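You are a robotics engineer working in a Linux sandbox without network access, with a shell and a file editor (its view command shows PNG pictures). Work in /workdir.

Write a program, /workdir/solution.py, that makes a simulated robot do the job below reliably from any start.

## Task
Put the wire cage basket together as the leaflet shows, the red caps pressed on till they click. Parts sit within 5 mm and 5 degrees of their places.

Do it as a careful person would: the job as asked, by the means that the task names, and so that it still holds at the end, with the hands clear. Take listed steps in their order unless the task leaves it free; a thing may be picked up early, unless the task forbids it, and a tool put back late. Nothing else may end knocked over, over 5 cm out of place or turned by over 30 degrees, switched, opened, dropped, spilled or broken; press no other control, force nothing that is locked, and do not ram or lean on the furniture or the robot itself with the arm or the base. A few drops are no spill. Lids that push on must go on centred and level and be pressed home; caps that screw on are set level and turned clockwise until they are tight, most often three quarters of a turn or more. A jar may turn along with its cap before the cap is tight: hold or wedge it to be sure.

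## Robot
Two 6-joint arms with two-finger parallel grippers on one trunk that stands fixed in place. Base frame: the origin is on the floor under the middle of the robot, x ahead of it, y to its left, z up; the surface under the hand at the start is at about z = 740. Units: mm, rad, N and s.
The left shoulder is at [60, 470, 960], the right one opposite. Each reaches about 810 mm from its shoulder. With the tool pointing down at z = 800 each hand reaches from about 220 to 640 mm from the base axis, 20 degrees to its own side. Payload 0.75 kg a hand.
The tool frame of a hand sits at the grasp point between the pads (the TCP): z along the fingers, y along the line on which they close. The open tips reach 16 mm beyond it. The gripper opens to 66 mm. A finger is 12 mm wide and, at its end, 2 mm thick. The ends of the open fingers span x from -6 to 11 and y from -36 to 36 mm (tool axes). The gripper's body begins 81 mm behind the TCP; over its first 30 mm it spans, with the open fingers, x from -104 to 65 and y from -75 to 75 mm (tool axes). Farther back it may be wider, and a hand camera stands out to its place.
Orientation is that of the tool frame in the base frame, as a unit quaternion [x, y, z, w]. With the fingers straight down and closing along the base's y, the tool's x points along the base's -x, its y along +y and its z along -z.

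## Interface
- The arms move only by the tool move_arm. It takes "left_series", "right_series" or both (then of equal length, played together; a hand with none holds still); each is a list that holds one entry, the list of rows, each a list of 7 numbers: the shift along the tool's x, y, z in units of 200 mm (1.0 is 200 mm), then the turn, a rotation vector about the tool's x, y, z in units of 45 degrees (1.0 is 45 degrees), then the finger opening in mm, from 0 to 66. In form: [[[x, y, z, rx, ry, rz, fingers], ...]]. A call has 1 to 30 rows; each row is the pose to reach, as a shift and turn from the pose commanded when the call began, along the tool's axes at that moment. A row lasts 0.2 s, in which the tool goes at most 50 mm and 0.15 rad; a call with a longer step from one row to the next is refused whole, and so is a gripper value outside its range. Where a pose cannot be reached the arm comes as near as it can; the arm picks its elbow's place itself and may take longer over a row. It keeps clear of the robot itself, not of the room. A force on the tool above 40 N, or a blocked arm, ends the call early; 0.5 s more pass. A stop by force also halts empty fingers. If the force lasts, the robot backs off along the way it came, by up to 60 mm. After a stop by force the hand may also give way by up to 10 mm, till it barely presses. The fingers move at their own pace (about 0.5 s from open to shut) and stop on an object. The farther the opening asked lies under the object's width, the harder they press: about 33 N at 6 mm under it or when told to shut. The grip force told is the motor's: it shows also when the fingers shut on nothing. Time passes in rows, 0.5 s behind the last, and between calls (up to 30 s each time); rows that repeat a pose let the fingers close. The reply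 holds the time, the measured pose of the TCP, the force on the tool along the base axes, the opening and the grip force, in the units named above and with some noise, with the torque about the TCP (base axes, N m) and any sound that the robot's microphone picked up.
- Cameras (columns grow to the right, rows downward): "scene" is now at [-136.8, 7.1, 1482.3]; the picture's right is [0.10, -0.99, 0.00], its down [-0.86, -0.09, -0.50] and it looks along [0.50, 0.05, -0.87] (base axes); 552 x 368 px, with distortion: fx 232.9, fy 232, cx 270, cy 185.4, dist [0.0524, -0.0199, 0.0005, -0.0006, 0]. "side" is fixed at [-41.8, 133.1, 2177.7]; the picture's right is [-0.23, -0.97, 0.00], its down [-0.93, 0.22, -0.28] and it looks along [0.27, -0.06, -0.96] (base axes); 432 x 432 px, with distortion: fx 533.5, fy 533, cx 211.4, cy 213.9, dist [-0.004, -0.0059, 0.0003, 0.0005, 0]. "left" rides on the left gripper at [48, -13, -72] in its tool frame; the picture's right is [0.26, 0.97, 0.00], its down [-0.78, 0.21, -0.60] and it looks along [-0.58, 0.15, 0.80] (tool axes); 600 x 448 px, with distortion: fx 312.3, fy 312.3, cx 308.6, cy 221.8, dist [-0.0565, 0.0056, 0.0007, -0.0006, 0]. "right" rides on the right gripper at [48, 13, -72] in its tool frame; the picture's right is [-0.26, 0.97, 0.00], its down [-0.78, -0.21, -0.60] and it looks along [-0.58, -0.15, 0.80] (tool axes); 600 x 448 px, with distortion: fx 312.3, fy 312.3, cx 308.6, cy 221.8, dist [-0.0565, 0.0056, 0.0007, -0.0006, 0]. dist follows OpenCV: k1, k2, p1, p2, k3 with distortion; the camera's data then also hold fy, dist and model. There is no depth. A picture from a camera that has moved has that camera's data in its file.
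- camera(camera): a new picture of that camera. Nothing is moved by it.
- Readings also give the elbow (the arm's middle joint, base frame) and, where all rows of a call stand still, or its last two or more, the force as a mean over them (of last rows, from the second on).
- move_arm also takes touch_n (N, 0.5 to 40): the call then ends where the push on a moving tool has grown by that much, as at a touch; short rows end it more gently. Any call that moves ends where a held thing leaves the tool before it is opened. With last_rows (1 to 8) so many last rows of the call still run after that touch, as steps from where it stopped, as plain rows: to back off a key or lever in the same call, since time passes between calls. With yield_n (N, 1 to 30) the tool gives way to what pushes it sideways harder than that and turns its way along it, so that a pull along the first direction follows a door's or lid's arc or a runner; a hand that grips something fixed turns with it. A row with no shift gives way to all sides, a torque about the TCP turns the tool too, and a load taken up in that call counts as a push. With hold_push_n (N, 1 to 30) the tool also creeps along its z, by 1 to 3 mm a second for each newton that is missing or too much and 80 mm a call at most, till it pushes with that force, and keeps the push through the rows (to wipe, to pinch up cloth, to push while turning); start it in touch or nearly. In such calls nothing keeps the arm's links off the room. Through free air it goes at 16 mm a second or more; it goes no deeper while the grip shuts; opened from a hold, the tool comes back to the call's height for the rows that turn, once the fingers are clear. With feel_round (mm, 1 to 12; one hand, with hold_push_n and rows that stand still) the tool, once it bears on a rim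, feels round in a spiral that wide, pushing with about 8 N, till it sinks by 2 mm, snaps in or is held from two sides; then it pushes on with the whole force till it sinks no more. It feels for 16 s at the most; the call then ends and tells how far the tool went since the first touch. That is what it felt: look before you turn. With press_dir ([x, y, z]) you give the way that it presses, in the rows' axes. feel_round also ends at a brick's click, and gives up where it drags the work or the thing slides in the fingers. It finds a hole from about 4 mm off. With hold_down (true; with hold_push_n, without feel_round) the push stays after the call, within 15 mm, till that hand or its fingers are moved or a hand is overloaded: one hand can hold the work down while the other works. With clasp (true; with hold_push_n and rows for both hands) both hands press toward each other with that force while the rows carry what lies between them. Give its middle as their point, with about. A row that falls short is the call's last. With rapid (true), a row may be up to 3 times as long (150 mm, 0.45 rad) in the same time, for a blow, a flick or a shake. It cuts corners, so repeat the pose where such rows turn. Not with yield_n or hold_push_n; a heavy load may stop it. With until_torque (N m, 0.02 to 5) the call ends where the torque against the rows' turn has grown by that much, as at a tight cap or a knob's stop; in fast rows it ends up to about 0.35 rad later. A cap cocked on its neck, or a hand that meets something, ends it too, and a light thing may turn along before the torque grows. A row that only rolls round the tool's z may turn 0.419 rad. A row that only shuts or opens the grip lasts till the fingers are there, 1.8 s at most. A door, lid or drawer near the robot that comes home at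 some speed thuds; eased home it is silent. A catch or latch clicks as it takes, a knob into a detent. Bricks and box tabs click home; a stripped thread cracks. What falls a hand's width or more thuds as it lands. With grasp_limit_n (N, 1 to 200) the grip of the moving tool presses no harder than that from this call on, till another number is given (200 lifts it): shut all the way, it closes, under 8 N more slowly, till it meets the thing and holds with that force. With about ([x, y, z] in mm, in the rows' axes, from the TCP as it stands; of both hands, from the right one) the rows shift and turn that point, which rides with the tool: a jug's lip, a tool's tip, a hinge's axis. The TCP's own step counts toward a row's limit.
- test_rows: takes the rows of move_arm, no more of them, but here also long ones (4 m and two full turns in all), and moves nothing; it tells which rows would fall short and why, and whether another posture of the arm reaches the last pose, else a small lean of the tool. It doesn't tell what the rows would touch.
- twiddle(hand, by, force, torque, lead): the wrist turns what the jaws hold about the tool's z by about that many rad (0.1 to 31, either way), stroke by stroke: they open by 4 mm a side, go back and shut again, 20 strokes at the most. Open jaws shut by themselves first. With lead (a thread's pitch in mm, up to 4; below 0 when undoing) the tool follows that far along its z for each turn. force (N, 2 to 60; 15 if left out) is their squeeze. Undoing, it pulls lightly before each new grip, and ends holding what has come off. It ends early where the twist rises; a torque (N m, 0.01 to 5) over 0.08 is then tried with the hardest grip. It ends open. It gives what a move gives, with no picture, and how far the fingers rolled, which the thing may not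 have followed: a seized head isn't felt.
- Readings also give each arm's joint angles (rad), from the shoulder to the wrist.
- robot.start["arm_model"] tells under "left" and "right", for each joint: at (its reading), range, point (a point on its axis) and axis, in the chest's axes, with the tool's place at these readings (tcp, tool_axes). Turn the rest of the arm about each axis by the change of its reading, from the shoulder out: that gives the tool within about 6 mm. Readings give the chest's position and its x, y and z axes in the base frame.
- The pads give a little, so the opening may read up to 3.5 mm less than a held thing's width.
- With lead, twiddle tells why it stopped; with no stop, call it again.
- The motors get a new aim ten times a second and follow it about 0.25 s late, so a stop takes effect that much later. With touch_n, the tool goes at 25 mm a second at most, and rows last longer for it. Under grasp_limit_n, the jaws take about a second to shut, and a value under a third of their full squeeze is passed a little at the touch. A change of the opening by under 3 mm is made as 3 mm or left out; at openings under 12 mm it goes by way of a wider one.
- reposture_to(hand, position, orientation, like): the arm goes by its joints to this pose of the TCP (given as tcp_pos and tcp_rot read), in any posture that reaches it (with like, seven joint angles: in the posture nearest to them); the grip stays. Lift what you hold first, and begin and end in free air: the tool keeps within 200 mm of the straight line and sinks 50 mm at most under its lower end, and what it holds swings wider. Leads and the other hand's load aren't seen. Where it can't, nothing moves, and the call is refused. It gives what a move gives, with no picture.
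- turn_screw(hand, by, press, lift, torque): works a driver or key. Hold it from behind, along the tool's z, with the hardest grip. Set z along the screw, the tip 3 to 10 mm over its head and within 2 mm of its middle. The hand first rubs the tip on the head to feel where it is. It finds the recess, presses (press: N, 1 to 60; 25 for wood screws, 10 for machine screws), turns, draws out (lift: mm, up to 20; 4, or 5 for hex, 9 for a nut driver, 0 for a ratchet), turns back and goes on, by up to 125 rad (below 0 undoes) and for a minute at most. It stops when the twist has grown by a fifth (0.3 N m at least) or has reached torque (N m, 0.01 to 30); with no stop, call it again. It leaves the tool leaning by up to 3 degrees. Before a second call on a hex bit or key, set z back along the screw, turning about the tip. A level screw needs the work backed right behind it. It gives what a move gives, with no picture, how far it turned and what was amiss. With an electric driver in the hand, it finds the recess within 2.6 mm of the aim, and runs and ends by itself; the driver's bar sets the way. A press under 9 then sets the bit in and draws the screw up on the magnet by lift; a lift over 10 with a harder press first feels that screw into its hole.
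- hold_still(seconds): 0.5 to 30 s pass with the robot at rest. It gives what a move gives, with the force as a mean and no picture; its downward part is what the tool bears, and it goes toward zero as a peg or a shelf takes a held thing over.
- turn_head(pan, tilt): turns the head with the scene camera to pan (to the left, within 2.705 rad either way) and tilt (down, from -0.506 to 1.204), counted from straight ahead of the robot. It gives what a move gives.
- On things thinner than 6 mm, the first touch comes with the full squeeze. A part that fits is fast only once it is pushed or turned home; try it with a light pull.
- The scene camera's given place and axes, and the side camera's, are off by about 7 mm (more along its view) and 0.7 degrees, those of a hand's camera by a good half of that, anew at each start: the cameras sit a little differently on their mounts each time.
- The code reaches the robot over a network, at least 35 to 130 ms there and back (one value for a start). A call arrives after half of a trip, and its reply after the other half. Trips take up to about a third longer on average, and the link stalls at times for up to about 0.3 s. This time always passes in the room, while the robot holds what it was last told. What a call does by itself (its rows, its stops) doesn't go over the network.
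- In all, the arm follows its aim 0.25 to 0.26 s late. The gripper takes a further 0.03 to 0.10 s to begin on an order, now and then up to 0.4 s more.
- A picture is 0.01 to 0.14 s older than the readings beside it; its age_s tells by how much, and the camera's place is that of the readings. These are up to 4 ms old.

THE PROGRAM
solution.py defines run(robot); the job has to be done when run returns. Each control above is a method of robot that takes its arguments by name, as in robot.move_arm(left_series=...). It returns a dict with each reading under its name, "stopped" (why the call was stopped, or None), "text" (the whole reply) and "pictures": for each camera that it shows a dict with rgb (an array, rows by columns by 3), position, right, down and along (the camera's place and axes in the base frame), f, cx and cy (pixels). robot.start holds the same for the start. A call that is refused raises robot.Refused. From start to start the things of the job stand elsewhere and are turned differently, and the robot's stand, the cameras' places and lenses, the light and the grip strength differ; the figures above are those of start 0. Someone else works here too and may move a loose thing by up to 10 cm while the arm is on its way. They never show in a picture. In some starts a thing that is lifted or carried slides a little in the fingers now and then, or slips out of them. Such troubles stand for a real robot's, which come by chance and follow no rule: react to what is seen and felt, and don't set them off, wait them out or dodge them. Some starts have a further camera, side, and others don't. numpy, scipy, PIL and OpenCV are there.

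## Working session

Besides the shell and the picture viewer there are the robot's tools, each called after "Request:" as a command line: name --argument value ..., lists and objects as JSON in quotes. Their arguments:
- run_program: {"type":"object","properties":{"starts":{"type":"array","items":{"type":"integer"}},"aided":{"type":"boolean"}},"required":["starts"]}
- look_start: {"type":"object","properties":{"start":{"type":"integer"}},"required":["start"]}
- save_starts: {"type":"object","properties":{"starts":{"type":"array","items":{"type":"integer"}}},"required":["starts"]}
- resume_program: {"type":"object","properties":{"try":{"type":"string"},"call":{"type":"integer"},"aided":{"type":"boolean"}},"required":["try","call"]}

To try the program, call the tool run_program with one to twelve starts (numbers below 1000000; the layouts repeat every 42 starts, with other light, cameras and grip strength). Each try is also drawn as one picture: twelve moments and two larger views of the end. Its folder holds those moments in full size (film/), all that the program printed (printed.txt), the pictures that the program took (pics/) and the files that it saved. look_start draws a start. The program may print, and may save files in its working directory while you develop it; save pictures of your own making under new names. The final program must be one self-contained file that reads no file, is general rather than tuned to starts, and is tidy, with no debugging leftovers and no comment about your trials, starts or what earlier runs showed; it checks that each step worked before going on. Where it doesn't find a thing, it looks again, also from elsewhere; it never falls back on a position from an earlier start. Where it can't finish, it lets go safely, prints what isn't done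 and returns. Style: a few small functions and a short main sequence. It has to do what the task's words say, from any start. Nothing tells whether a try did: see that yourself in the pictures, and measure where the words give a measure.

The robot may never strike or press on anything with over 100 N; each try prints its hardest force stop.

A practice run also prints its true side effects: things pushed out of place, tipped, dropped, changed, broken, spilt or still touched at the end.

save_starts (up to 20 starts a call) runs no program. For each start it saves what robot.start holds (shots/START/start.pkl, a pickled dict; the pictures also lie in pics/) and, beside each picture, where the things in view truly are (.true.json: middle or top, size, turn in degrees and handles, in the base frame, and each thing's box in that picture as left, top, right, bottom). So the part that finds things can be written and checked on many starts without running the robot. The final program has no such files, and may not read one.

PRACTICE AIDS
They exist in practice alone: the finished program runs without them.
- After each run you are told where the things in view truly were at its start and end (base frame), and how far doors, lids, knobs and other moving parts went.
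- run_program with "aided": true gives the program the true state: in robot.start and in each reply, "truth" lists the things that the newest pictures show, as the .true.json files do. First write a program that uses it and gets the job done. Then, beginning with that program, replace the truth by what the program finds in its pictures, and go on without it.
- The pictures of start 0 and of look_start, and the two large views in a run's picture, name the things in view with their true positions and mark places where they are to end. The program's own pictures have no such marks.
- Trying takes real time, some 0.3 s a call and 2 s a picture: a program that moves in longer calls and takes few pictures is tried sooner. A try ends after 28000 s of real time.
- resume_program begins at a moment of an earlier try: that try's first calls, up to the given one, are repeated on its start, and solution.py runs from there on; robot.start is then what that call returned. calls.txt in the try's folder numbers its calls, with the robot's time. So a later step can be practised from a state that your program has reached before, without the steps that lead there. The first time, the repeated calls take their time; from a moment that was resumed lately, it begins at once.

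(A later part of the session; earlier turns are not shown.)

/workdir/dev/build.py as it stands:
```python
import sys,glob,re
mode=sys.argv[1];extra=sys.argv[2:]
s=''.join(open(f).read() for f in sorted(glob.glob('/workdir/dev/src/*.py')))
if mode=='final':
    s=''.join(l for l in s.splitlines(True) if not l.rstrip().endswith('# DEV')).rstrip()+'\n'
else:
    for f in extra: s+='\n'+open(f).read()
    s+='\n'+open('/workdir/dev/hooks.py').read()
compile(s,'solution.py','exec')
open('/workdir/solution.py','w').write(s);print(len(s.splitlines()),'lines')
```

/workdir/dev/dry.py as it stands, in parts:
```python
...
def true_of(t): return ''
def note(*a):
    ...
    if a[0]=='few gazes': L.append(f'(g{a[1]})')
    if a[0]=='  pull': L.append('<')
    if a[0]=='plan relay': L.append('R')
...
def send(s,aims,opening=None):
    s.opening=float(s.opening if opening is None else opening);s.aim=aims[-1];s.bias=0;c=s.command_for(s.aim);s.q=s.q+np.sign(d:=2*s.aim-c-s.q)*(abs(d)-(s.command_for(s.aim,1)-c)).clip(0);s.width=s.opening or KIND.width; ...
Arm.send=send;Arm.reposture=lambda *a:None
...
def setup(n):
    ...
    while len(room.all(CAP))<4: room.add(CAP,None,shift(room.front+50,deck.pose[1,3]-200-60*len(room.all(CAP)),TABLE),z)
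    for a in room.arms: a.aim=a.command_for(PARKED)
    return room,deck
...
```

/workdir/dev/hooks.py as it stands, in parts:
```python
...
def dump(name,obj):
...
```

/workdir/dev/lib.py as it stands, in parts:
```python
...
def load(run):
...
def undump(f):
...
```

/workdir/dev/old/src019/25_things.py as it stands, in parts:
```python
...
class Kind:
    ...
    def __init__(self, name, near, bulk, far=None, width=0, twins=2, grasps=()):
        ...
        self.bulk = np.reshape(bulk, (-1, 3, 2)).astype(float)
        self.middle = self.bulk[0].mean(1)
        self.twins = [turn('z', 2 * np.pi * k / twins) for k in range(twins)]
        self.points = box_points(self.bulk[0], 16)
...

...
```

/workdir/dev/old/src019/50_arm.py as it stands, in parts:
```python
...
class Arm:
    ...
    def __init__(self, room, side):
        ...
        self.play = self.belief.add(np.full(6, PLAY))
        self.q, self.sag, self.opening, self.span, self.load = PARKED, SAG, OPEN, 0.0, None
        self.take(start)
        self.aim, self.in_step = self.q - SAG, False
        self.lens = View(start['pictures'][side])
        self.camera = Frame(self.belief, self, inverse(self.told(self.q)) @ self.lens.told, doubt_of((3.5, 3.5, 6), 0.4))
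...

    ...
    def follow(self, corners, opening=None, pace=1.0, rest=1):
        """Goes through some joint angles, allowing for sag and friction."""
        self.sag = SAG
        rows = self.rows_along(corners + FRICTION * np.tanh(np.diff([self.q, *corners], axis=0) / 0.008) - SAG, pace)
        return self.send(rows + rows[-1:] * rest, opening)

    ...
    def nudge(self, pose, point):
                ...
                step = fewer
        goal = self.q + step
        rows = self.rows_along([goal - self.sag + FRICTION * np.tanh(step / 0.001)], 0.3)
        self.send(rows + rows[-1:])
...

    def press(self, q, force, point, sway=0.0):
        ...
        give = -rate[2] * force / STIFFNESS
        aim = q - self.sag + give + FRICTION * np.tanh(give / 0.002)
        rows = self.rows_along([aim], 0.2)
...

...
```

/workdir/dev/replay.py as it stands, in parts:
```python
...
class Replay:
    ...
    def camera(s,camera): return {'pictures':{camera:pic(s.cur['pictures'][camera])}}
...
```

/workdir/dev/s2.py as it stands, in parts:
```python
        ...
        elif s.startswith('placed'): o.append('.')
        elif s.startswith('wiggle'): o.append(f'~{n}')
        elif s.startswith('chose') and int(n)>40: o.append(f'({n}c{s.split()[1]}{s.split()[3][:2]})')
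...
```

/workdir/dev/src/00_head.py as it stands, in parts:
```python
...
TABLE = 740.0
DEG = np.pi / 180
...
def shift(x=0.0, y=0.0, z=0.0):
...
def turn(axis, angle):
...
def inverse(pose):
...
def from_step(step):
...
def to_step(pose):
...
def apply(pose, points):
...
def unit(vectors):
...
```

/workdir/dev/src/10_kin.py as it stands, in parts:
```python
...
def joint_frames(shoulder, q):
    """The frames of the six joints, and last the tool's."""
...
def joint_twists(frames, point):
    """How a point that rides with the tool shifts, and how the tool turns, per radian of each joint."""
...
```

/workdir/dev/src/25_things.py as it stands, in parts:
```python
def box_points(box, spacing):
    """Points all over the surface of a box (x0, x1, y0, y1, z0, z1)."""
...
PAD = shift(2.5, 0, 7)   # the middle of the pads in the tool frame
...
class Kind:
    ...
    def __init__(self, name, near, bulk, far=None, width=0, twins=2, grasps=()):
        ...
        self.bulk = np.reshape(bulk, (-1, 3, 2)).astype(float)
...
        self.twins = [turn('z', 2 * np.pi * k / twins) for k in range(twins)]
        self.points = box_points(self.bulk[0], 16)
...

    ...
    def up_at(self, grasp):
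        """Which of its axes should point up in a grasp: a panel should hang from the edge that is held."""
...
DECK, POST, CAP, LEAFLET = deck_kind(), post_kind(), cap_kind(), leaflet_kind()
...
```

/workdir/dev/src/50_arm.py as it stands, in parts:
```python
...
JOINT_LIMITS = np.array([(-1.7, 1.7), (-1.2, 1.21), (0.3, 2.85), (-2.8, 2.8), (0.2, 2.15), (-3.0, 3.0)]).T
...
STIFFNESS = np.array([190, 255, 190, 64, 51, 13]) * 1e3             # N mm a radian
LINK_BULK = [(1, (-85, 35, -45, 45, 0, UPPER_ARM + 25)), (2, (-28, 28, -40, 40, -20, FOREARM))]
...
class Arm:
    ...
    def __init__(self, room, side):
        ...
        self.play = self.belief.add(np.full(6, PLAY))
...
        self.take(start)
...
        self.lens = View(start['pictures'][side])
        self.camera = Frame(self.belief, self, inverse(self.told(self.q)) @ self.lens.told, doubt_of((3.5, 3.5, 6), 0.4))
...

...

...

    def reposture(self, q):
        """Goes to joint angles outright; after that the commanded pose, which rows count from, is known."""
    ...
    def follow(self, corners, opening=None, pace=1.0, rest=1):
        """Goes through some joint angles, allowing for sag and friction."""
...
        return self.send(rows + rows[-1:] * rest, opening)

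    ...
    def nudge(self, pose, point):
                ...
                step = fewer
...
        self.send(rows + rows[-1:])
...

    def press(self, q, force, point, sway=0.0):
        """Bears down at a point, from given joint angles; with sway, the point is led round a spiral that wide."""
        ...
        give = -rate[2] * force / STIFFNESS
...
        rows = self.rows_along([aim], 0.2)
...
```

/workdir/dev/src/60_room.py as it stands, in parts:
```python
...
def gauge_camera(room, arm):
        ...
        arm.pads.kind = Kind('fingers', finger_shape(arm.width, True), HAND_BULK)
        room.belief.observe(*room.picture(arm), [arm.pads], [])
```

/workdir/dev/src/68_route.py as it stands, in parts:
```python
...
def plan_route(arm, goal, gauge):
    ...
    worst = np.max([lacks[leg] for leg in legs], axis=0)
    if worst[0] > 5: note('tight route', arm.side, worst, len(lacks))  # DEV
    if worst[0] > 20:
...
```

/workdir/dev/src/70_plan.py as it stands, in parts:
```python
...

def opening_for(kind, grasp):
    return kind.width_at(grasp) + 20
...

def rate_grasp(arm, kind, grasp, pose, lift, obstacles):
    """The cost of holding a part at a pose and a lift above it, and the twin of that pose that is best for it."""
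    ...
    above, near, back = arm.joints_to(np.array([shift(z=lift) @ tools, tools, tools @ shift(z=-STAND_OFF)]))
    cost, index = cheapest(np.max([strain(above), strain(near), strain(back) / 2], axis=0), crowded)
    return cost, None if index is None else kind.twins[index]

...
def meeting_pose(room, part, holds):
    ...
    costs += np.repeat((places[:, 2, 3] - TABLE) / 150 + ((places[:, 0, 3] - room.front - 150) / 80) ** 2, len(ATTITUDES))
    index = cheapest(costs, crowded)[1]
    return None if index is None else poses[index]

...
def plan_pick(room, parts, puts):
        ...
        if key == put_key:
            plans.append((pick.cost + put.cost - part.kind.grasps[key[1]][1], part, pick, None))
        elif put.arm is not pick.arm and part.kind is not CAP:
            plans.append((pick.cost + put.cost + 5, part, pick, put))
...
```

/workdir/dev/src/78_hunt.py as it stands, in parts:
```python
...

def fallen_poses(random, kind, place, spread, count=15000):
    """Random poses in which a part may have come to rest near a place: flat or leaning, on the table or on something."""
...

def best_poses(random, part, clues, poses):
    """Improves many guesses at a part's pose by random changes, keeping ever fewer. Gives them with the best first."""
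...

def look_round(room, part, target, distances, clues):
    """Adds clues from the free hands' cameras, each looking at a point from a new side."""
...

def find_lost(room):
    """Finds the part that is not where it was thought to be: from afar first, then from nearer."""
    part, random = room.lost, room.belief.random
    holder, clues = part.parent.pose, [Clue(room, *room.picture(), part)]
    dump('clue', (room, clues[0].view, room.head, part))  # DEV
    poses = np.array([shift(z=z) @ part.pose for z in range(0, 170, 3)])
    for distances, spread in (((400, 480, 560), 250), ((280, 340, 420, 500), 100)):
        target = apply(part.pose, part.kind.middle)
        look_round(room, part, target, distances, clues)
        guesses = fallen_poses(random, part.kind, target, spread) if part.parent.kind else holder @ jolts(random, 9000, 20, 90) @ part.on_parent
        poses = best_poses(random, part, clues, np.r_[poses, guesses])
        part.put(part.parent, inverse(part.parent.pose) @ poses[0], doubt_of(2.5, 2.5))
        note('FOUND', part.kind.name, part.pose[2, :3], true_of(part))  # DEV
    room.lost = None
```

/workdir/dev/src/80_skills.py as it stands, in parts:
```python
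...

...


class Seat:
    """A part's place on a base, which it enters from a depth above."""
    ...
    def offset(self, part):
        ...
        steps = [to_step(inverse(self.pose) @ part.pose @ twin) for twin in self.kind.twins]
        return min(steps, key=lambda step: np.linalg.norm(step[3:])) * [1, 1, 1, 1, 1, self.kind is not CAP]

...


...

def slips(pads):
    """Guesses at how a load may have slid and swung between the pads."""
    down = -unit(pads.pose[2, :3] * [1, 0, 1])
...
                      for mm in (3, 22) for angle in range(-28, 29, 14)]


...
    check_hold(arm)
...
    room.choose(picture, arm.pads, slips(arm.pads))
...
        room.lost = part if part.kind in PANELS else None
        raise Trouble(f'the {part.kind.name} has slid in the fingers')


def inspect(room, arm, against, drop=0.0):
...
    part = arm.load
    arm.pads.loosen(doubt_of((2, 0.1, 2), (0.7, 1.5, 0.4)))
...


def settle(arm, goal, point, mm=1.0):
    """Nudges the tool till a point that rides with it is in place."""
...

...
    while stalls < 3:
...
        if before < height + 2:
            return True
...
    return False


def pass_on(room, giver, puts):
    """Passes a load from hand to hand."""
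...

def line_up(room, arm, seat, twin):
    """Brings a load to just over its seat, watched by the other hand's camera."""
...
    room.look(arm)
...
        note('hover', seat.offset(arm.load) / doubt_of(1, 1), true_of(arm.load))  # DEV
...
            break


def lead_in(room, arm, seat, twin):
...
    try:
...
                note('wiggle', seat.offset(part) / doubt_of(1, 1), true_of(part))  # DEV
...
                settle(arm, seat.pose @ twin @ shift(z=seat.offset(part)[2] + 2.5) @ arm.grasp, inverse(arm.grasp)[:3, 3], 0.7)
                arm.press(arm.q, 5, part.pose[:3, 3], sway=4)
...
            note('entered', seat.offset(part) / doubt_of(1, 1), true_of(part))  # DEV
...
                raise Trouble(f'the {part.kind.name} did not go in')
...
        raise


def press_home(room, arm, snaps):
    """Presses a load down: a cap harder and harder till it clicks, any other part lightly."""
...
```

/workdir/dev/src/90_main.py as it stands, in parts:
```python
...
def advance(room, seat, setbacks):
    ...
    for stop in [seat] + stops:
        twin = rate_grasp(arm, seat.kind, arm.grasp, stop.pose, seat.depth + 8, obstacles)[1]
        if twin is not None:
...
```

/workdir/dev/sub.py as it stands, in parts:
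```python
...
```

```bash
cd /workdir/dev; cp -r src old/src019; cat > /tmp/e.py <<'E'
from sub import *
swap('50_arm.py','SAG = ','STIFFNESS','''SAG = np.array([0, 4.4, 2.9, 9, 4.4, 0]) * 1e-5           # a joint rests so far beyond its command, per mm of the hand's lever,
FRICTION = np.array([2.2, 5.5, 6.5, 2, 2.1, 1.5]) * 1e-3  # and so far short of it in the way it last went,
DRAG = np.array([0, 0.44, 0, 0, 0, 0])                    # plus this share of its sag
''')
sub('50_arm.py','self.q, self.sag, self.opening, self.span, self.load = PARKED, SAG, OPEN, 0.0, None','self.q, self.bias, self.opening, self.span, self.load = PARKED, 0.0, OPEN, 0.0, None')
sub('50_arm.py','''        self.aim, self.in_step = self.q - SAG, False
        self.lens''','''        self.aim, self.in_step = self.command_for(self.q), False
        self.lens''')
sub('50_arm.py','self.aim, self.in_step = self.q - SAG, False','self.aim, self.in_step = self.command_for(self.q), False')
sub('50_arm.py','''    def reposture(self, q):''','''    def command_for(self, q, way=0.0):
        """The command under which the joints come to rest at given readings, each having gone some way (-1 to 1)."""
        frames = joint_frames(self.shoulder, q)
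        sag = -SAG * joint_twists(frames, apply(frames[-1], (0, 0, -70 if self.load else -150)))[2]
        return q - sag - self.bias + (FRICTION + DRAG * abs(sag)) * way

    def reposture(self, q):''')
swap('50_arm.py','        self.sag = SAG\n','        return self.send(rows + rows[-1:] * rest','''        self.bias, ways = 0.0, np.tanh(np.diff([self.q, *corners], axis=0) / 0.008)
        rows = self.rows_along([self.command_for(self.q, 0.7 * ways[0]), *map(self.command_for, corners, ways)], pace)
''')
swap('50_arm.py','        goal = self.q + step\n','    def press','''        goal, way = self.q + step, np.tanh(step / 0.001)
        rows = self.rows_along([self.command_for(self.q, 0.7 * way), self.command_for(goal, way)], 0.3)
        self.send(rows + rows[-1:])
        self.bias = np.clip(self.bias + 0.5 * (self.q - goal) * (step != 0), -0.02, 0.02)

''')
sub('50_arm.py','aim = q - self.sag + give + FRICTION * np.tanh(give / 0.002)','aim = self.command_for(q, np.tanh(give / 0.002)) + give')

sub('80_skills.py','''* [1, 1, 1, 1, 1, self.kind is not CAP]
''','''* [1, 1, 1, 1, 1, self.kind is not CAP]

    def aside(self, part):
        """How far a part's feet are from being right over their places."""
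        feet = self.kind.feet
        return np.linalg.norm((apply(from_step(self.offset(part)), feet) - feet)[:, :2], axis=1).max()
''')
sub('25_things.py','''        self.middle = self.bulk[0].mean(1)
''','''        self.middle, self.feet = self.bulk[0].mean(1), np.outer(self.bulk[0, 0], (twins <= 4, 0, 0))
''')
swap('80_skills.py','def slips','def settle','''def slips(pads):
    """Guesses at how a load may have slid and swung between the pads."""
    down = -unit(pads.pose[2, :3] * [1, 0, 1])
    guesses = [(np.eye(4), doubt_of(0, 0)), (np.eye(4), doubt_of((2, 0.1, 2), (5, 4, 1)))]
    return guesses + [(shift(*down * mm) @ turn('y', angle * DEG), doubt_of((5, 0.1, 5), (1.5, 5, 1)))
                      for mm in (3, 22) for angle in range(-28, 29, 14)]


def watch(room, arm, *others):
    """Has the other hand's camera make sure how a load sits in the fingers, and where some other things are."""
    part, grasp = arm.load, arm.grasp
    check_hold(arm)
    picture = room.picture(room.other(arm))
    room.choose(picture, arm.pads, slips(arm.pads))
    sight(room, picture, part, *others)
    if np.any(abs(to_step(inverse(grasp @ PAD) @ arm.grasp @ PAD)) > doubt_of(12, 20)):
        room.lost = part if part.kind in PANELS else None
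        raise Trouble(f'the {part.kind.name} has slid in the fingers')


def inspect(room, arm, against, drop=0.0):
    """Brings the other hand's camera to where it best sees a load against some frame, and looks."""
    part = arm.load
    arm.pads.loosen(doubt_of((2, 0.1, 2), (0.7, 1.5, 0.4)))
    motion = relative_motion(part, against, apply(part.pose, part.kind.feet))
    turn_to(room, room.other(arm), part.pose[:3, 3], motion[[0, 1, 3, 4]], drop)
    watch(room, arm, *{against} & {*room.things})


''')
swap('80_skills.py','def lower','def pass_on','''def lower(arm, seat, twin, height, step):
    """Lowers the load in short steps to a height over its seat. Tells whether it got there."""
    part, stalls = arm.load, 0
    while stalls < 3:
        before = seat.offset(part)[2]
        if before < height + 2:
            return True
        arm.nudge(seat.pose @ twin @ shift(z=max(height, before - step)) @ arm.grasp, part.pose[:3, 3])
        note('  lower', seat.offset(part) / doubt_of(1, 1), (arm.q - arm.aim) * 1000)  # DEV
        stalls = (stalls + 1) * (before - seat.offset(part)[2] < 1.5)
        if seat.aside(part) > 9:
            raise Trouble(f'the {part.kind.name} is pushed aside')
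    return False


''')
swap('80_skills.py','def line_up','def press_home','''def line_up(room, arm, seat, twin):
    """Brings a load to just over its seat, watched by the other hand's camera."""
    carry(room, arm, seat.pose @ twin @ shift(z=seat.depth + HOVER))
    inspect(room, arm, seat.base, seat.depth + HOVER)
    room.look(arm)
    for height in (14, 5, 5, 5):
        if strain(arm.joints_to(seat.pose @ twin @ shift(z=seat.depth) @ arm.grasp)) == np.inf:
            raise Trouble(f'the {seat.kind.name} has turned too far in the fingers')
        settle(arm, seat.pose @ twin @ shift(z=seat.depth + height) @ arm.grasp, inverse(arm.grasp)[:3, 3], height / 6)
        watch(room, arm)
        note('hover', seat.offset(arm.load) / doubt_of(1, 1), true_of(arm.load))  # DEV
        if height == 5 and seat.aside(arm.load) < 2:
            break


def lead_in(room, arm, seat, twin):
    """Lowers a load into its seat stage by stage, wiggling it where it sticks. If it does not go in, it is drawn out."""
    part, heights = arm.load, {max(seat.depth - way, 0) for way in (9, 22, seat.depth)}
    try:
        for height, step in zip(sorted(heights, reverse=True), (5, 7, 15)):
            if not lower(arm, seat, twin, height, step):
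                note('wiggle', seat.offset(part) / doubt_of(1, 1), true_of(part))  # DEV
                arm.bias = 0.0
                settle(arm, seat.pose @ twin @ shift(z=seat.offset(part)[2] + 2.5) @ arm.grasp, inverse(arm.grasp)[:3, 3], 0.7)
                arm.press(arm.q, 5, part.pose[:3, 3], sway=4)
                lower(arm, seat, twin, height, step)
            arm.pads.loosen(doubt_of((0.6, 0.1, 0.6), (0.5, 0.7, 0.3)))
            watch(room, arm)
            note('entered', seat.offset(part) / doubt_of(1, 1), true_of(part))  # DEV
            if seat.aside(part) > 6 or np.any(abs(seat.offset(part)) > doubt_of((6, 6, max(height + 4, seat.depth * 0.6)), 6)):
                raise Trouble(f'the {part.kind.name} did not go in')
    except Trouble:
        if arm.holds and arm.in_step:
            arm.glide(shift(z=seat.depth + HOVER + 10 - seat.offset(part)[2]) @ arm.pose, pace=0.2)
        raise


''')
sub('80_skills.py','class Seat:','''HOVER = 24.0


class Seat:''')
sub('dry.py',"s.q=s.q+np.sign(d:=s.aim+SAG-s.q)*(abs(d)-FRICTION).clip(0)","s.bias=0;c=s.command_for(s.aim);s.q=s.q+np.sign(d:=2*s.aim-c-s.q)*(abs(d)-(s.command_for(s.aim,1)-c)).clip(0)")
sub('dry.py',"a.aim=PARKED-SAG","a.aim=a.command_for(PARKED)")
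E
PYTHONPATH=. python3 /tmp/e.py; grep -n "sag" ex11.py
```

```text
(no output)
```

```bash
cd /workdir/dev; export OMP_NUM_THREADS=1 OPENBLAS_NUM_THREADS=1; cat > /tmp/e.py <<'E'
from sub import *
sub('25_things.py','''        self.middle, self.feet = self.bulk[0].mean(1), np.outer(self.bulk[0, 0], (twins <= 4, 0, 0))
''','''        self.middle = self.bulk[0].mean(1)
        self.feet = np.outer(self.bulk[0, 0], (twins <= 4, 0, 0))   # the ends of its lower edge; a round thing's centre
''')
sub('80_skills.py','doubt_of(12, 20)','doubt_of(12, 15)')
sub('70_plan.py','def opening_for','''def tipping(kind, grasp, a, b):
    """The cost of a panel's tipping over on the direct way from one posture to another."""
    q = np.moveaxis(np.linspace(a, b, 5), -1, 0)
    tool = turn('y', q[1] + q[2]) @ turn('z', q[3]) @ turn('y', q[4]) @ turn('z', q[5])
    upright = tool[..., 2, :3] @ (kind.up_at(grasp) @ grasp[:3, :3])
    return (kind in PANELS) * 30 * (upright[::4].min(0) - upright.min(0)) ** 2


def opening_for''')
sub('70_plan.py','''def rate_grasp(arm, kind, grasp, pose, lift, obstacles):''','''def rate_grasp(arm, kind, grasp, pose, lift, obstacles, held=False):''')
sub('70_plan.py','''    cost, index = cheapest(np.max([strain(above), strain(near), strain(back) / 2], axis=0), crowded)
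''','''    costs = np.max([strain(above), strain(near), strain(back) / 2], axis=0)
    cost, index = cheapest(costs + tipping(kind, grasp, arm.q, above) if held else costs, crowded)
''')
sub('90_main.py','seat.depth + 8, obstacles)[1]','seat.depth + 8, obstacles, held=True)[1]')
sub('70_plan.py','''    index = cheapest(costs, crowded)[1]
    return None''','''    for hold, q in postures[::2]:
        tips = tipping(part.kind, hold.grasp, hold.q, q[costs < np.inf]) * (hold.q is not PARKED)
        costs[costs < np.inf] += np.where(tips < 6, tips, np.inf)
    index = cheapest(costs, crowded)[1]
    return None''')
sub('70_plan.py','''            plans.append((pick.cost + put.cost - part.kind.grasps[key[1]][1], part, pick, None))
''','''            extra = tipping(part.kind, pick.grasp, pick.q, put.q) - part.kind.grasps[key[1]][1]
            plans.append((pick.cost + put.cost + extra, part, pick, None))
''')
sub('68_route.py','''    if worst[0] > 5: note(''','''    if arm.load and arm.load.kind in PANELS: note('  tilt', int(max(np.arccos((arm.frames(q)[-1] @ inverse(arm.grasp))[2, :3] @ arm.load.kind.up_at(arm.grasp)) / DEG for leg in legs for q in np.linspace(*stops[list(leg)], 9))))  # DEV
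    if worst[0] > 5: note(''')
sub('dry.py',"    if a[0]=='  pull'","    if a[0]=='  tilt' and a[1]>33: L.append(f'/{a[1]}')\n    if a[0]=='  pull'")
E
PYTHONPATH=. python3 /tmp/e.py; (python3 dry.py $(seq 1 2 39) > /tmp/dry1.txt 2>&1 &) ; python3 dry.py $(seq 0 2 22) 2>&1 | cut -c1-200; cat /tmp/dry1.txt
```

```text
/workdir/dev/src/68_route.py:69: RuntimeWarning: invalid value encountered in arccos
  if arm.load and arm.load.kind in PANELS: note('  tilt', int(max(np.arccos((arm.frames(q)[-1] @ inverse(arm.grasp))[2, :3] @ arm.load.kind.up_at(arm.grasp)) / DEG for leg in legs for q in np.linspace
Traceback (most recent call last):
  File "/workdir/dev/dry.py", line 37, in <module>
    for seat in frame_seats(deck): KIND=seat.kind;fill(room,seat)
                                                  ~~~~^^^^^^^^^^^
  File "/workdir/dev/src/90_main.py", line 75, in fill
    advance(room, seat, len(troubles))
    ~~~~~~~^^^^^^^^^^^^^^^^^^^^^^^^^^^
  File "/workdir/dev/src/90_main.py", line 59, in advance
    return (insert if stop is seat else leave_on)(room, arm, stop, twin)
           ~~~~~~~~~~~~~~~~~~~~~~~~~~~~~~~~~~~~~~^^^^^^^^^^^^^^^^^^^^^^^
  File "/workdir/dev/src/80_skills.py", line 259, in insert
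    line_up(room, arm, seat, twin)
    ~~~~~~~^^^^^^^^^^^^^^^^^^^^^^^
  File "/workdir/dev/src/80_skills.py", line 202, in line_up
    carry(room, arm, seat.pose @ twin @ shift(z=seat.depth + HOVER))
    ~~~~~^^^^^^^^^^^^^^^^^^^^^^^^^^^^^^^^^^^^^^^^^^^^^^^^^^^^^^^^^^^
  File "/workdir/dev/src/80_skills.py", line 85, in carry
    travel(room, arm, arm.joints_to(pose @ arm.grasp))
    ~~~~~~^^^^^^^^^^^^^^^^^^^^^^^^^^^^^^^^^^^^^^^^^^^^
  File "/workdir/dev/src/68_route.py", line 78, in travel
    route = plan_route(arm, goal, route_gauge(room, arm, max(arm.width, opening or 0)))
  File "/workdir/dev/src/68_route.py", line 69, in plan_route
    if arm.load and arm.load.kind in PANELS: note('  tilt', int(max(np.arccos((arm.frames(q)[-1] @ inverse(arm.grasp))[2, :3] @ arm.load.kind.up_at(arm.grasp)) / DEG for leg in legs for q in np.linspa
                                                            ~~~^^^^^^^^^^^^^^^^^^^^^^^^^^^^^^^^^^^^^^^^^^^^^^^^^^^^^^^^^^^^^^^^^^^^^^^^^^^^^^^^^^^^^^^^^^^^^^^^^^^^^^^^^^^^^^^^^^^^^^^^^^^^^^^^^^^^^^^^^
ValueError: cannot convert float NaN to integer
```

```bash
cd /workdir/dev; export OMP_NUM_THREADS=1 OPENBLAS_NUM_THREADS=1; pkill -f dry.py; sed -i "s/int(max(np.arccos((arm.frames/int(max(np.arccos(0.9999 * (arm.frames/" src/68_route.py; (timeout 540 python3 dry.py $(seq 39 -2 1) > /tmp/dry1.txt 2>&1 &) ; timeout 540 python3 dry.py $(seq 0 2 38) 2>&1 | cut -c1-160 | tail -22; cut -c1-160 /tmp/dry1.txt | tail -22
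```

```text
0  p7H p0(t5) p0 p0(t6)(t7) d0 s0 s7H l6w l1 c8 c37R c4 c7 c10 | 751s cpu66
2 <<<< p7^ p1 p0(t6) p0 d4 s15H s1 l3 l9w c9 c10 c9 c11 | 699s cpu51
4  p7H p0(t7) p0 p0(t7) d1 s0 s9wH l6w l1 c10 c12 c7 c13(t8) | 722s cpu66
6  p2 p7H p0 p0 d0 s2 s0 l6w l1 c37R c3 c10 c40R c4 c23 | 762s cpu65
8  p8H p1 p4^ p0(t8) d3 s7H s1 l10w l2 c10 c9 c9 c7 | 691s cpu57
10  p1 p11H p1 p2 d7H s8H s12/34 l13H l6w c10 c9 c9 c22 | 727s cpu49
12  p7H p1 p0 p0 d1 s0 s7H l5w l2 c9 c15 c7 c10 | 717s cpu57
14  p5^ p8H p0 p7H d3 s14H s1 l11w l4w c10 c39R c4 c11 c13 | 742s cpu53
16  p0 p6^ p0(t7)(t6) p0(t7) d4w s7H s0 l8w l2 c10 c10 c8 c8 | 699s cpu68
39  p4^ p0(t6) p0(t5) p0(t6)(t7) d2 s15H s1 l2 l8H c8 c9 c7 c9 | 687s cpu52
37  p0 p4^ p0(t5) p0 d1 s7H s0 l2 l1 c37R c3 c9 c10 c7 | 739s cpu77
35  p0 p7H p0(t7) p1 d1 s7H s0 l7w l2 c37R c4 c9 c9 c7 | 716s cpu58
33  p8H p0(t6) p0 p0(t7) d5w s5 s7H l10H l4w c9 c10 c7 c10 | 729s cpu53
31  p0 p8H p0(t6) p0 d2 s7H s0 l6w l2 c9(t8) c9 c9 c7 | 698s cpu61
29  p1 p0 p8H p0(t7) d1 s0 s2 l2 l1 c8 c11 c7 c9 | 673s cpu53
27  p8H p0 p3 p0(t5) d1 s0 s8H l6w l1 c8 c12 c7 c9 | 686s cpu55
25  p8H p1 p0 p0 d2 s1 s7H l8w l2 c9 c10 c7 c9 | 716s cpu60
23  p7H p1 p0 p0(t7)(t5) d1 s0 s7H l5w l2 c7(t5) c10 c7 c9 | 701s cpu63
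```

```bash
cd /workdir/dev; export OMP_NUM_THREADS=1 OPENBLAS_NUM_THREADS=1; pkill -f dry.py; cat > /tmp/e.py <<'E'
from sub import *
swap('78_hunt.py','def best_poses','def look_round','''def unlikeliness(part):
    """A function that tells how unlikely poses are for a part, given where it was thought to be."""
    def fallen(poses):
        sunk = TABLE - np.min(poses[:, 2, :3] @ corners.T + poses[:, 2, 3:], axis=1)
        gone = np.linalg.norm((poses - was)[:, :2] @ np.r_[part.kind.middle, 1], axis=1)
        return (sunk - 4).clip(0) / 100 + gone / 4000 + (1 - poses[:, 2, 2]) / 40

    def swung(poses):
        tools = np.linalg.inv(poses) @ was @ grasp
        slid, twisted = np.linalg.norm((tools - grasp)[:, :3] @ PAD[:, 3], axis=1), abs((tools - grasp)[:, :3, 1] @ edge)
        return (slid - 15).clip(0) / 100 + (twisted - 0.1).clip(0) + (1 - tools[:, :3, 2] @ grasp[:3, 2]) / 40

    was, corners = part.pose, box_points(part.kind.bulk[0], 999)
    grasp = inverse(part.on_parent) @ inverse(PAD)
    edge = np.cross(part.kind.up_at(grasp), (0, 1, 0)) if part.kind in PANELS else (0, 0, 1)
    return fallen if part.parent.kind else swung


def best_poses(random, kind, clues, poses, penalty):
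    """Improves many guesses at a part's pose by random changes, keeping ever fewer. Gives them with the best first."""
    def rate(poses):
        return np.mean([clue.rate(poses) for clue in clues], axis=0) - penalty(poses)

    middle, size = shift(*kind.middle), np.ptp(kind.bulk[0], axis=1)
    for blur, keep in ((7, 3000), (6, 1000), (5, 500), (4, 200), (3, 80), (2, 30), (1.5, 10)):
        for clue in clues:
            clue.focus(blur)
        poses = poses[np.argsort(-np.concatenate([rate(some) for some in np.array_split(poses, 10)]))[:keep]]
        for _ in range(6):
            count = 3000 // keep * keep
            motions = jolts(random, count, 3 * blur, 3 * blur)
            leaps = random.random(count) < 0.25
            motions[leaps] = (FLIPS[random.integers(0, 4, count)] @ jolts(random, count, size / 3, 0))[leaps]
            tries = np.r_[[poses], poses @ middle @ motions.reshape(-1, keep, 4, 4) @ inverse(middle)]
            poses = tries[rate(tries.reshape(-1, 4, 4)).reshape(-1, keep).argmax(0), np.arange(keep)]
    note('hunt', np.sort(-rate(poses))[[0, 9]] * -100, [int(100 * clue.rate(poses[[rate(poses).argmax()]])[0]) for clue in clues])  # DEV
    return poses[np.argsort(-rate(poses))]


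''')
sub('78_hunt.py','count=15000','count=30000')
sub('78_hunt.py','''        poses = best_poses(random, part, clues, np.r_[poses, guesses])''','''        poses = best_poses(random, part.kind, clues, np.r_[poses, guesses], penalty)''')
sub('78_hunt.py','''    holder, clues = part.parent.pose, [Clue(room, *room.picture(), part)]''','''    holder, penalty, clues = part.parent.pose, unlikeliness(part), [Clue(room, *room.picture(), part)]''')
E
PYTHONPATH=. python3 /tmp/e.py; grep -n "pads.kind" src/*; cat > h1.py <<'E'
"re-run hunts offline: h1.py run..."
exec(open('/workdir/dev/lib.py').read())
import re
N=[]
def note(*a): N.append(a)
def hunts(run):
    d=f'/workdir/runs/{run}';found=[int(m[1]) for l in open(d+'/log.txt') if (m:=re.match(r'\[(\d+) \d+s\] FOUND',l))]
    F=sorted(glob.glob(d+'/clue*.pkl'));G=[]
    for f in F:
        (room,view,cam,part),truth=undump(f)
        if cam is room.head: G.append([])
        G[-1].append((int(f[-8:-4]),room,view,cam,part,truth))
    return [g for g in G if len(g)>2],found
def err(part,pose,g):
    key={'post':'corner post'}.get(k:=part.kind.name.split()[0],k);c=apply(pose,part.kind.middle)
    others=[apply(t.pose,t.kind.middle) for t in g[0][1].things if t.kind is part.kind and t is not part]
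    T=[t for e in g for t in e[5] if key in t['name'] and all(np.linalg.norm(t['centre']-o)>16 for o in others)]
    if not T: return '?'
    t=min(T,key=lambda t:np.linalg.norm(t['centre']-c));return f"d{np.linalg.norm(t['centre']-c):.0f} tilt {np.arccos(pose[2,2])/DEG:.0f}/{t['tilt']} gone {np.linalg.norm((t['centre']-apply(part.pose,part.kind.middle))[:2]):.0f}"
if __name__=='__main__':
  for run in sys.argv[1:]:
    G,found=hunts(run)
    for g in G:
        part=g[0][4];rnd=np.random.default_rng(1);pen=unlikeliness(part);held=part.parent.kind.name=='fingers'
        if held: part.parent.kind=None;pen=unlikeliness(part)
        clues=[Clue(*e[1:5]) for e in g];poses=np.array([shift(z=z)@part.pose for z in range(0,170,3)]);t=time.time()
        first=min([n for n in found if n>=g[0][0]]+[9999]);pose=part.pose
        for cl,spread in((clues[:sum(e[0]<=first for e in g)],250),(clues,100)):
            guesses=part.parent.pose@jolts(rnd,9000,20,90)@inverse(part.parent.pose)@pose if held else fallen_poses(rnd,part.kind,apply(pose,part.kind.middle),spread)
            poses=best_poses(rnd,part.kind,cl,np.r_[poses,guesses],pen);pose=poses[0]
        print(run[4:],g[0][0],part.kind.name[:5],'held'*held,err(part,pose,g),*N[-1][1:],flush=True)
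E
(python3 h1.py 018_start1 018_start15 019_start13 019_start19 019_start33 > /tmp/h1.txt 2>&1 &); python3 h1.py 018_start5 018_start6 018_start24 018_start29 2>&1; sleep 20; cat /tmp/h1.txt
```

```text
src/60_room.py:107:        arm.pads.kind = Kind('fingers', finger_shape(arm.width, True), HAND_BULK)
start5 58 post  d6 tilt 0/0 gone 5 [23.8 23.1] [35, 19, 26, 13, 25, 30, 15]
start5 137 post  d223 tilt 74/90 gone 119 [8.3 6.3] [19, 32, 16, 14, 12, 15, 5]
start6 57 post  d6 tilt 89/90 gone 95 [14.4 12.3] [13, 21, 31, 29, 0]
start24 110 post  d5 tilt 89/90 gone 11 [23.5 22.5] [24, 26, 44, 11, 26, 29, 21]
start29 165 post  d4 tilt 90/90 gone 97 [17.3 15.8] [40, 19, 26, 1, 18, 25, 23]
start29 301 short  d2 tilt 69/68 gone 24 [25.2 24.6] [26, 43, 28, 26, 18, 24, 22]
start29 338 short held d3 tilt 99/99 gone 37 [24.3 23.8] [37, 46, 49, 0, -9]
start29 354 short held d412 tilt 63/50 gone 185 [10.  8.] [36, 4, 12, 0, 1]
start29 433 long   d5 tilt 1/0 gone 5 [29.7 28.9] [27, 21, 38, 20, 31, 41, 27]
start29 517 long   d4 tilt 32/34 gone 61 [29.9 29.2] [24, 28, 42, 21, 49, 45, 9]
start29 681 cap  d3 tilt 1/0 gone 4 [42.  41.3] [57, 23, 50, 37, 37, 63, 24]
start29 722 cap  d5 tilt 17/97 gone 25 [20.7 20.1] [28, 21, 44, 11, 22, 4, 17]
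start1 143 post  d4 tilt 89/90 gone 89 [20.7 20. ] [15, 23, 39, 12, 25, 34, 27]
start1 273 divid  d1 tilt 82/83 gone 79 [32.2 31.3] [38, 11, 43, 24, 47, 52, 36]
start1 311 divid held d4 tilt 44/43 gone 40 [35.5 34.7] [24, 46, 38, 33, 37]
start1 379 short  d4 tilt 24/26 gone 20 [30.4 29.6] [20, 32, 38, 29, 30, 38, 27]
start1 438 short held d4 tilt 39/39 gone 23 [36.2 35.2] [27, 39, 39, 38, 38]
start1 472 short held d38 tilt 94/2 gone 22 [14.3 14.1] [24, 34, 14, 0, 0]
start1 490 short held d381 tilt 43/55 gone 12 [5.3 4.1] [35, 3, 7, -10, 0]
start1 612 long   d3 tilt 2/1 gone 8 [33.8 33.2] [32, 31, 25, 27, 26, 51, 43]
start1 732 cap  d6 tilt 5/0 gone 26 [32.8 32. ] [41, 14, 52, 38, 27, 34, 27]
start1 776 cap  d6 tilt 2/0 gone 4 [36.4 35.5] [51, 17, 46, 29, 33, 60, 14]
start15 57 post  d4 tilt 2/0 gone 4 [22.8 21.9] [33, 25, 30, 16, 14, 25, 13]
start15 239 post  d2 tilt 89/90 gone 59 [26.5 25.4] [29, 29, 30, 28, 37, 42, 14]
start15 362 short  d2 tilt 90/91 gone 71 [31.  30.3] [29, 24, 52, 32, 49, 42, 16]
start15 419 short held d13 tilt 34/35 gone 13 [19.2 18.9] [0, 33, 25]
```

```bash
cd /workdir/dev; export OMP_NUM_THREADS=1 OPENBLAS_NUM_THREADS=1; tail -n +15 /tmp/h1.txt; cat > /tmp/e.py <<'E'
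from sub import *
sub('60_room.py','''        room.belief.observe(*room.picture(arm), [arm.pads], [])
''','''        room.belief.observe(*room.picture(arm), [arm.pads], [])
    arm.pads.kind = None
''')
sub('78_hunt.py','''Gives them with the best first."""''','''Gives them, best first, and its score."""''')
sub('78_hunt.py','''    return poses[np.argsort(-rate(poses))]
''','''    return poses[np.argsort(-rate(poses))], rate(poses).max()
''')
swap('78_hunt.py','def find_lost',None,'''def find_lost(room):
    """Finds the part that is not where it was thought to be: from afar first, then from nearer."""
    part, random = room.lost, room.belief.random
    holder, penalty, clues = part.parent, unlikeliness(part), [Clue(room, *room.picture(), part)]
    dump('clue', (room, clues[0].view, room.head, part))  # DEV
    before, poses = part.on_parent, np.array([shift(z=z) @ part.pose for z in range(0, 170, 3)])
    for distances, spread in (((400, 480, 560), 250), ((280, 340, 420, 500), 100)):
        target = apply(part.pose, part.kind.middle)
        look_round(room, part, target, distances, clues)
        guesses = fallen_poses(random, part.kind, target, spread) if holder.kind else holder.pose @ jolts(random, 9000, 20, 90) @ before
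        poses, score = best_poses(random, part.kind, clues, np.r_[poses, guesses], penalty)
        part.put(holder, inverse(holder.pose) @ poses[0] if score > 0.12 else before, doubt_of(2.5, 2.5))
        note('FOUND', part.kind.name, part.pose[2, :3], true_of(part))  # DEV
    if score < 0.12:
        raise Trouble(f'the {part.kind.name} is nowhere to be seen')
    room.lost = None
''')
sub('h1.py','poses=best_poses(rnd,part.kind,cl,np.r_[poses,guesses],pen)','poses=best_poses(rnd,part.kind,cl,np.r_[poses,guesses],pen)[0]')
sub('h1.py',"held=part.parent.kind.name=='fingers'","held=not part.parent.kind or part.parent.kind.name=='fingers'")
sub('s2.py',"        elif s.startswith('wiggle')","        elif s.startswith('  tilt') and int(s.split()[1])>35: o.append('/'+s.split()[1])\n        elif s.startswith('wiggle')")
E
PYTHONPATH=. python3 /tmp/e.py; pkill -f h1.py; python3 dry.py 13; python3 build.py dev
```

```text
start15 431 short held d567 tilt 65/20 gone 436 [12.5  9.9] [0, 0, 14, 50, 0]
start15 447 short held d260 tilt 105/22 gone 189 [5.8 3.2] [4, 11, 10, 10, 0]
start15 463 short held d466 tilt 167/69 gone 331 [13.2 10.9] [28, 11, 0]
start15 492 short  d2 tilt 13/13 gone 13 [36.3 35.7] [30, 44, 39, 32, 44, 29, 35]
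start15 569 long   d3 tilt 102/103 gone 60 [33.5 33. ] [39, 40, 43, 30, 41, 36, 36]
start15 606 long  held d2 tilt 19/18 gone 25 [38.5 38. ] [22, 44, 50, 29, 45]
start15 624 long  held d2 tilt 39/40 gone 29 [23.3 22.8] [34, 50, 36, -4, 0]
start15 641 long  held d326 tilt 30/48 gone 203 [14.9 13.7] [35, 2, 7]
start15 653 long  held d568 tilt 60/40 gone 232 [7.4 5.6] [23, -2, 8, 2, 6]
start15 669 long  held d636 tilt 38/6 gone 578 [7.3 6.5] [28, 13, 3, 0, 0]
start15 705 long   d4 tilt 59/59 gone 34 [32.  31.5] [23, 34, 36, 34, 43, 40, 25]
start15 752 long   d3 tilt 69/70 gone 6 [31.3 30.2] [11, 35, 40, 24, 40, 40, 37]
start15 788 long  held d2 tilt 24/29 gone 4 [34.2 33.5] [26, 49, 50, 40, 34]
start15 806 long  held d3 tilt 13/14 gone 1 [44.5 43.9] [20, 60, 54, 41, 45]
start15 880 cap  d1 tilt 3/0 gone 2 [42.4 41.6] [67, 17, 52, 38, 24, 63, 31]
start15 955 cap  d2 tilt 8/0 gone 7 [29.7 28.9] [61, 29, 62, 0, 14, 17, 22]
start15 1000 cap  d1 tilt 8/0 gone 3 [42.  41.6] [70, 22, 41, 32, 66, 33, 28]
start15 1068 cap  d5 tilt 91/82 gone 20 [26.8 26. ] [37, 29, 43, 15, 17, 39, 23]
start13 392 long  held d13 tilt 49/49 gone 63 [24.1 23.8] [5, 37, 31]
start19 391 long   d81 tilt 44/90 gone 41 [22.4 18.4] [21, 18, 19, 12, 31, 39, 36]
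start33 212 divid  d8 tilt 3/3 gone 10 [35.7 34.8] [34, 34, 38, 27, 34, 45, 35]
start33 400 long  held d6 tilt 29/27 gone 25 [17.9 17.4] [1, 47, 36, 0, 4]
start33 417 long  held d202 tilt 33/64 gone 72 [9.9 7.3] [27, 2, 27, -2, 0]
start33 435 long   d906 tilt 70/90 gone 291 [14.8  8.8] [14, 46, 10, 50, -1, 1, 5]
start33 456 long   d857 tilt 27/90 gone 303 [16.1 15.6] [55, 3, 9, -2, 9, 31, 10]
start33 477 long   d955 tilt 61/90 gone 404 [11.5  9. ] [4, 59, 6, 11, -15]
13  p7H p0 p2 p2^ d0 s0 s7H l5w l1 c11 c37R c3 c7 c9 | 742s cpu57
1929 lines
```

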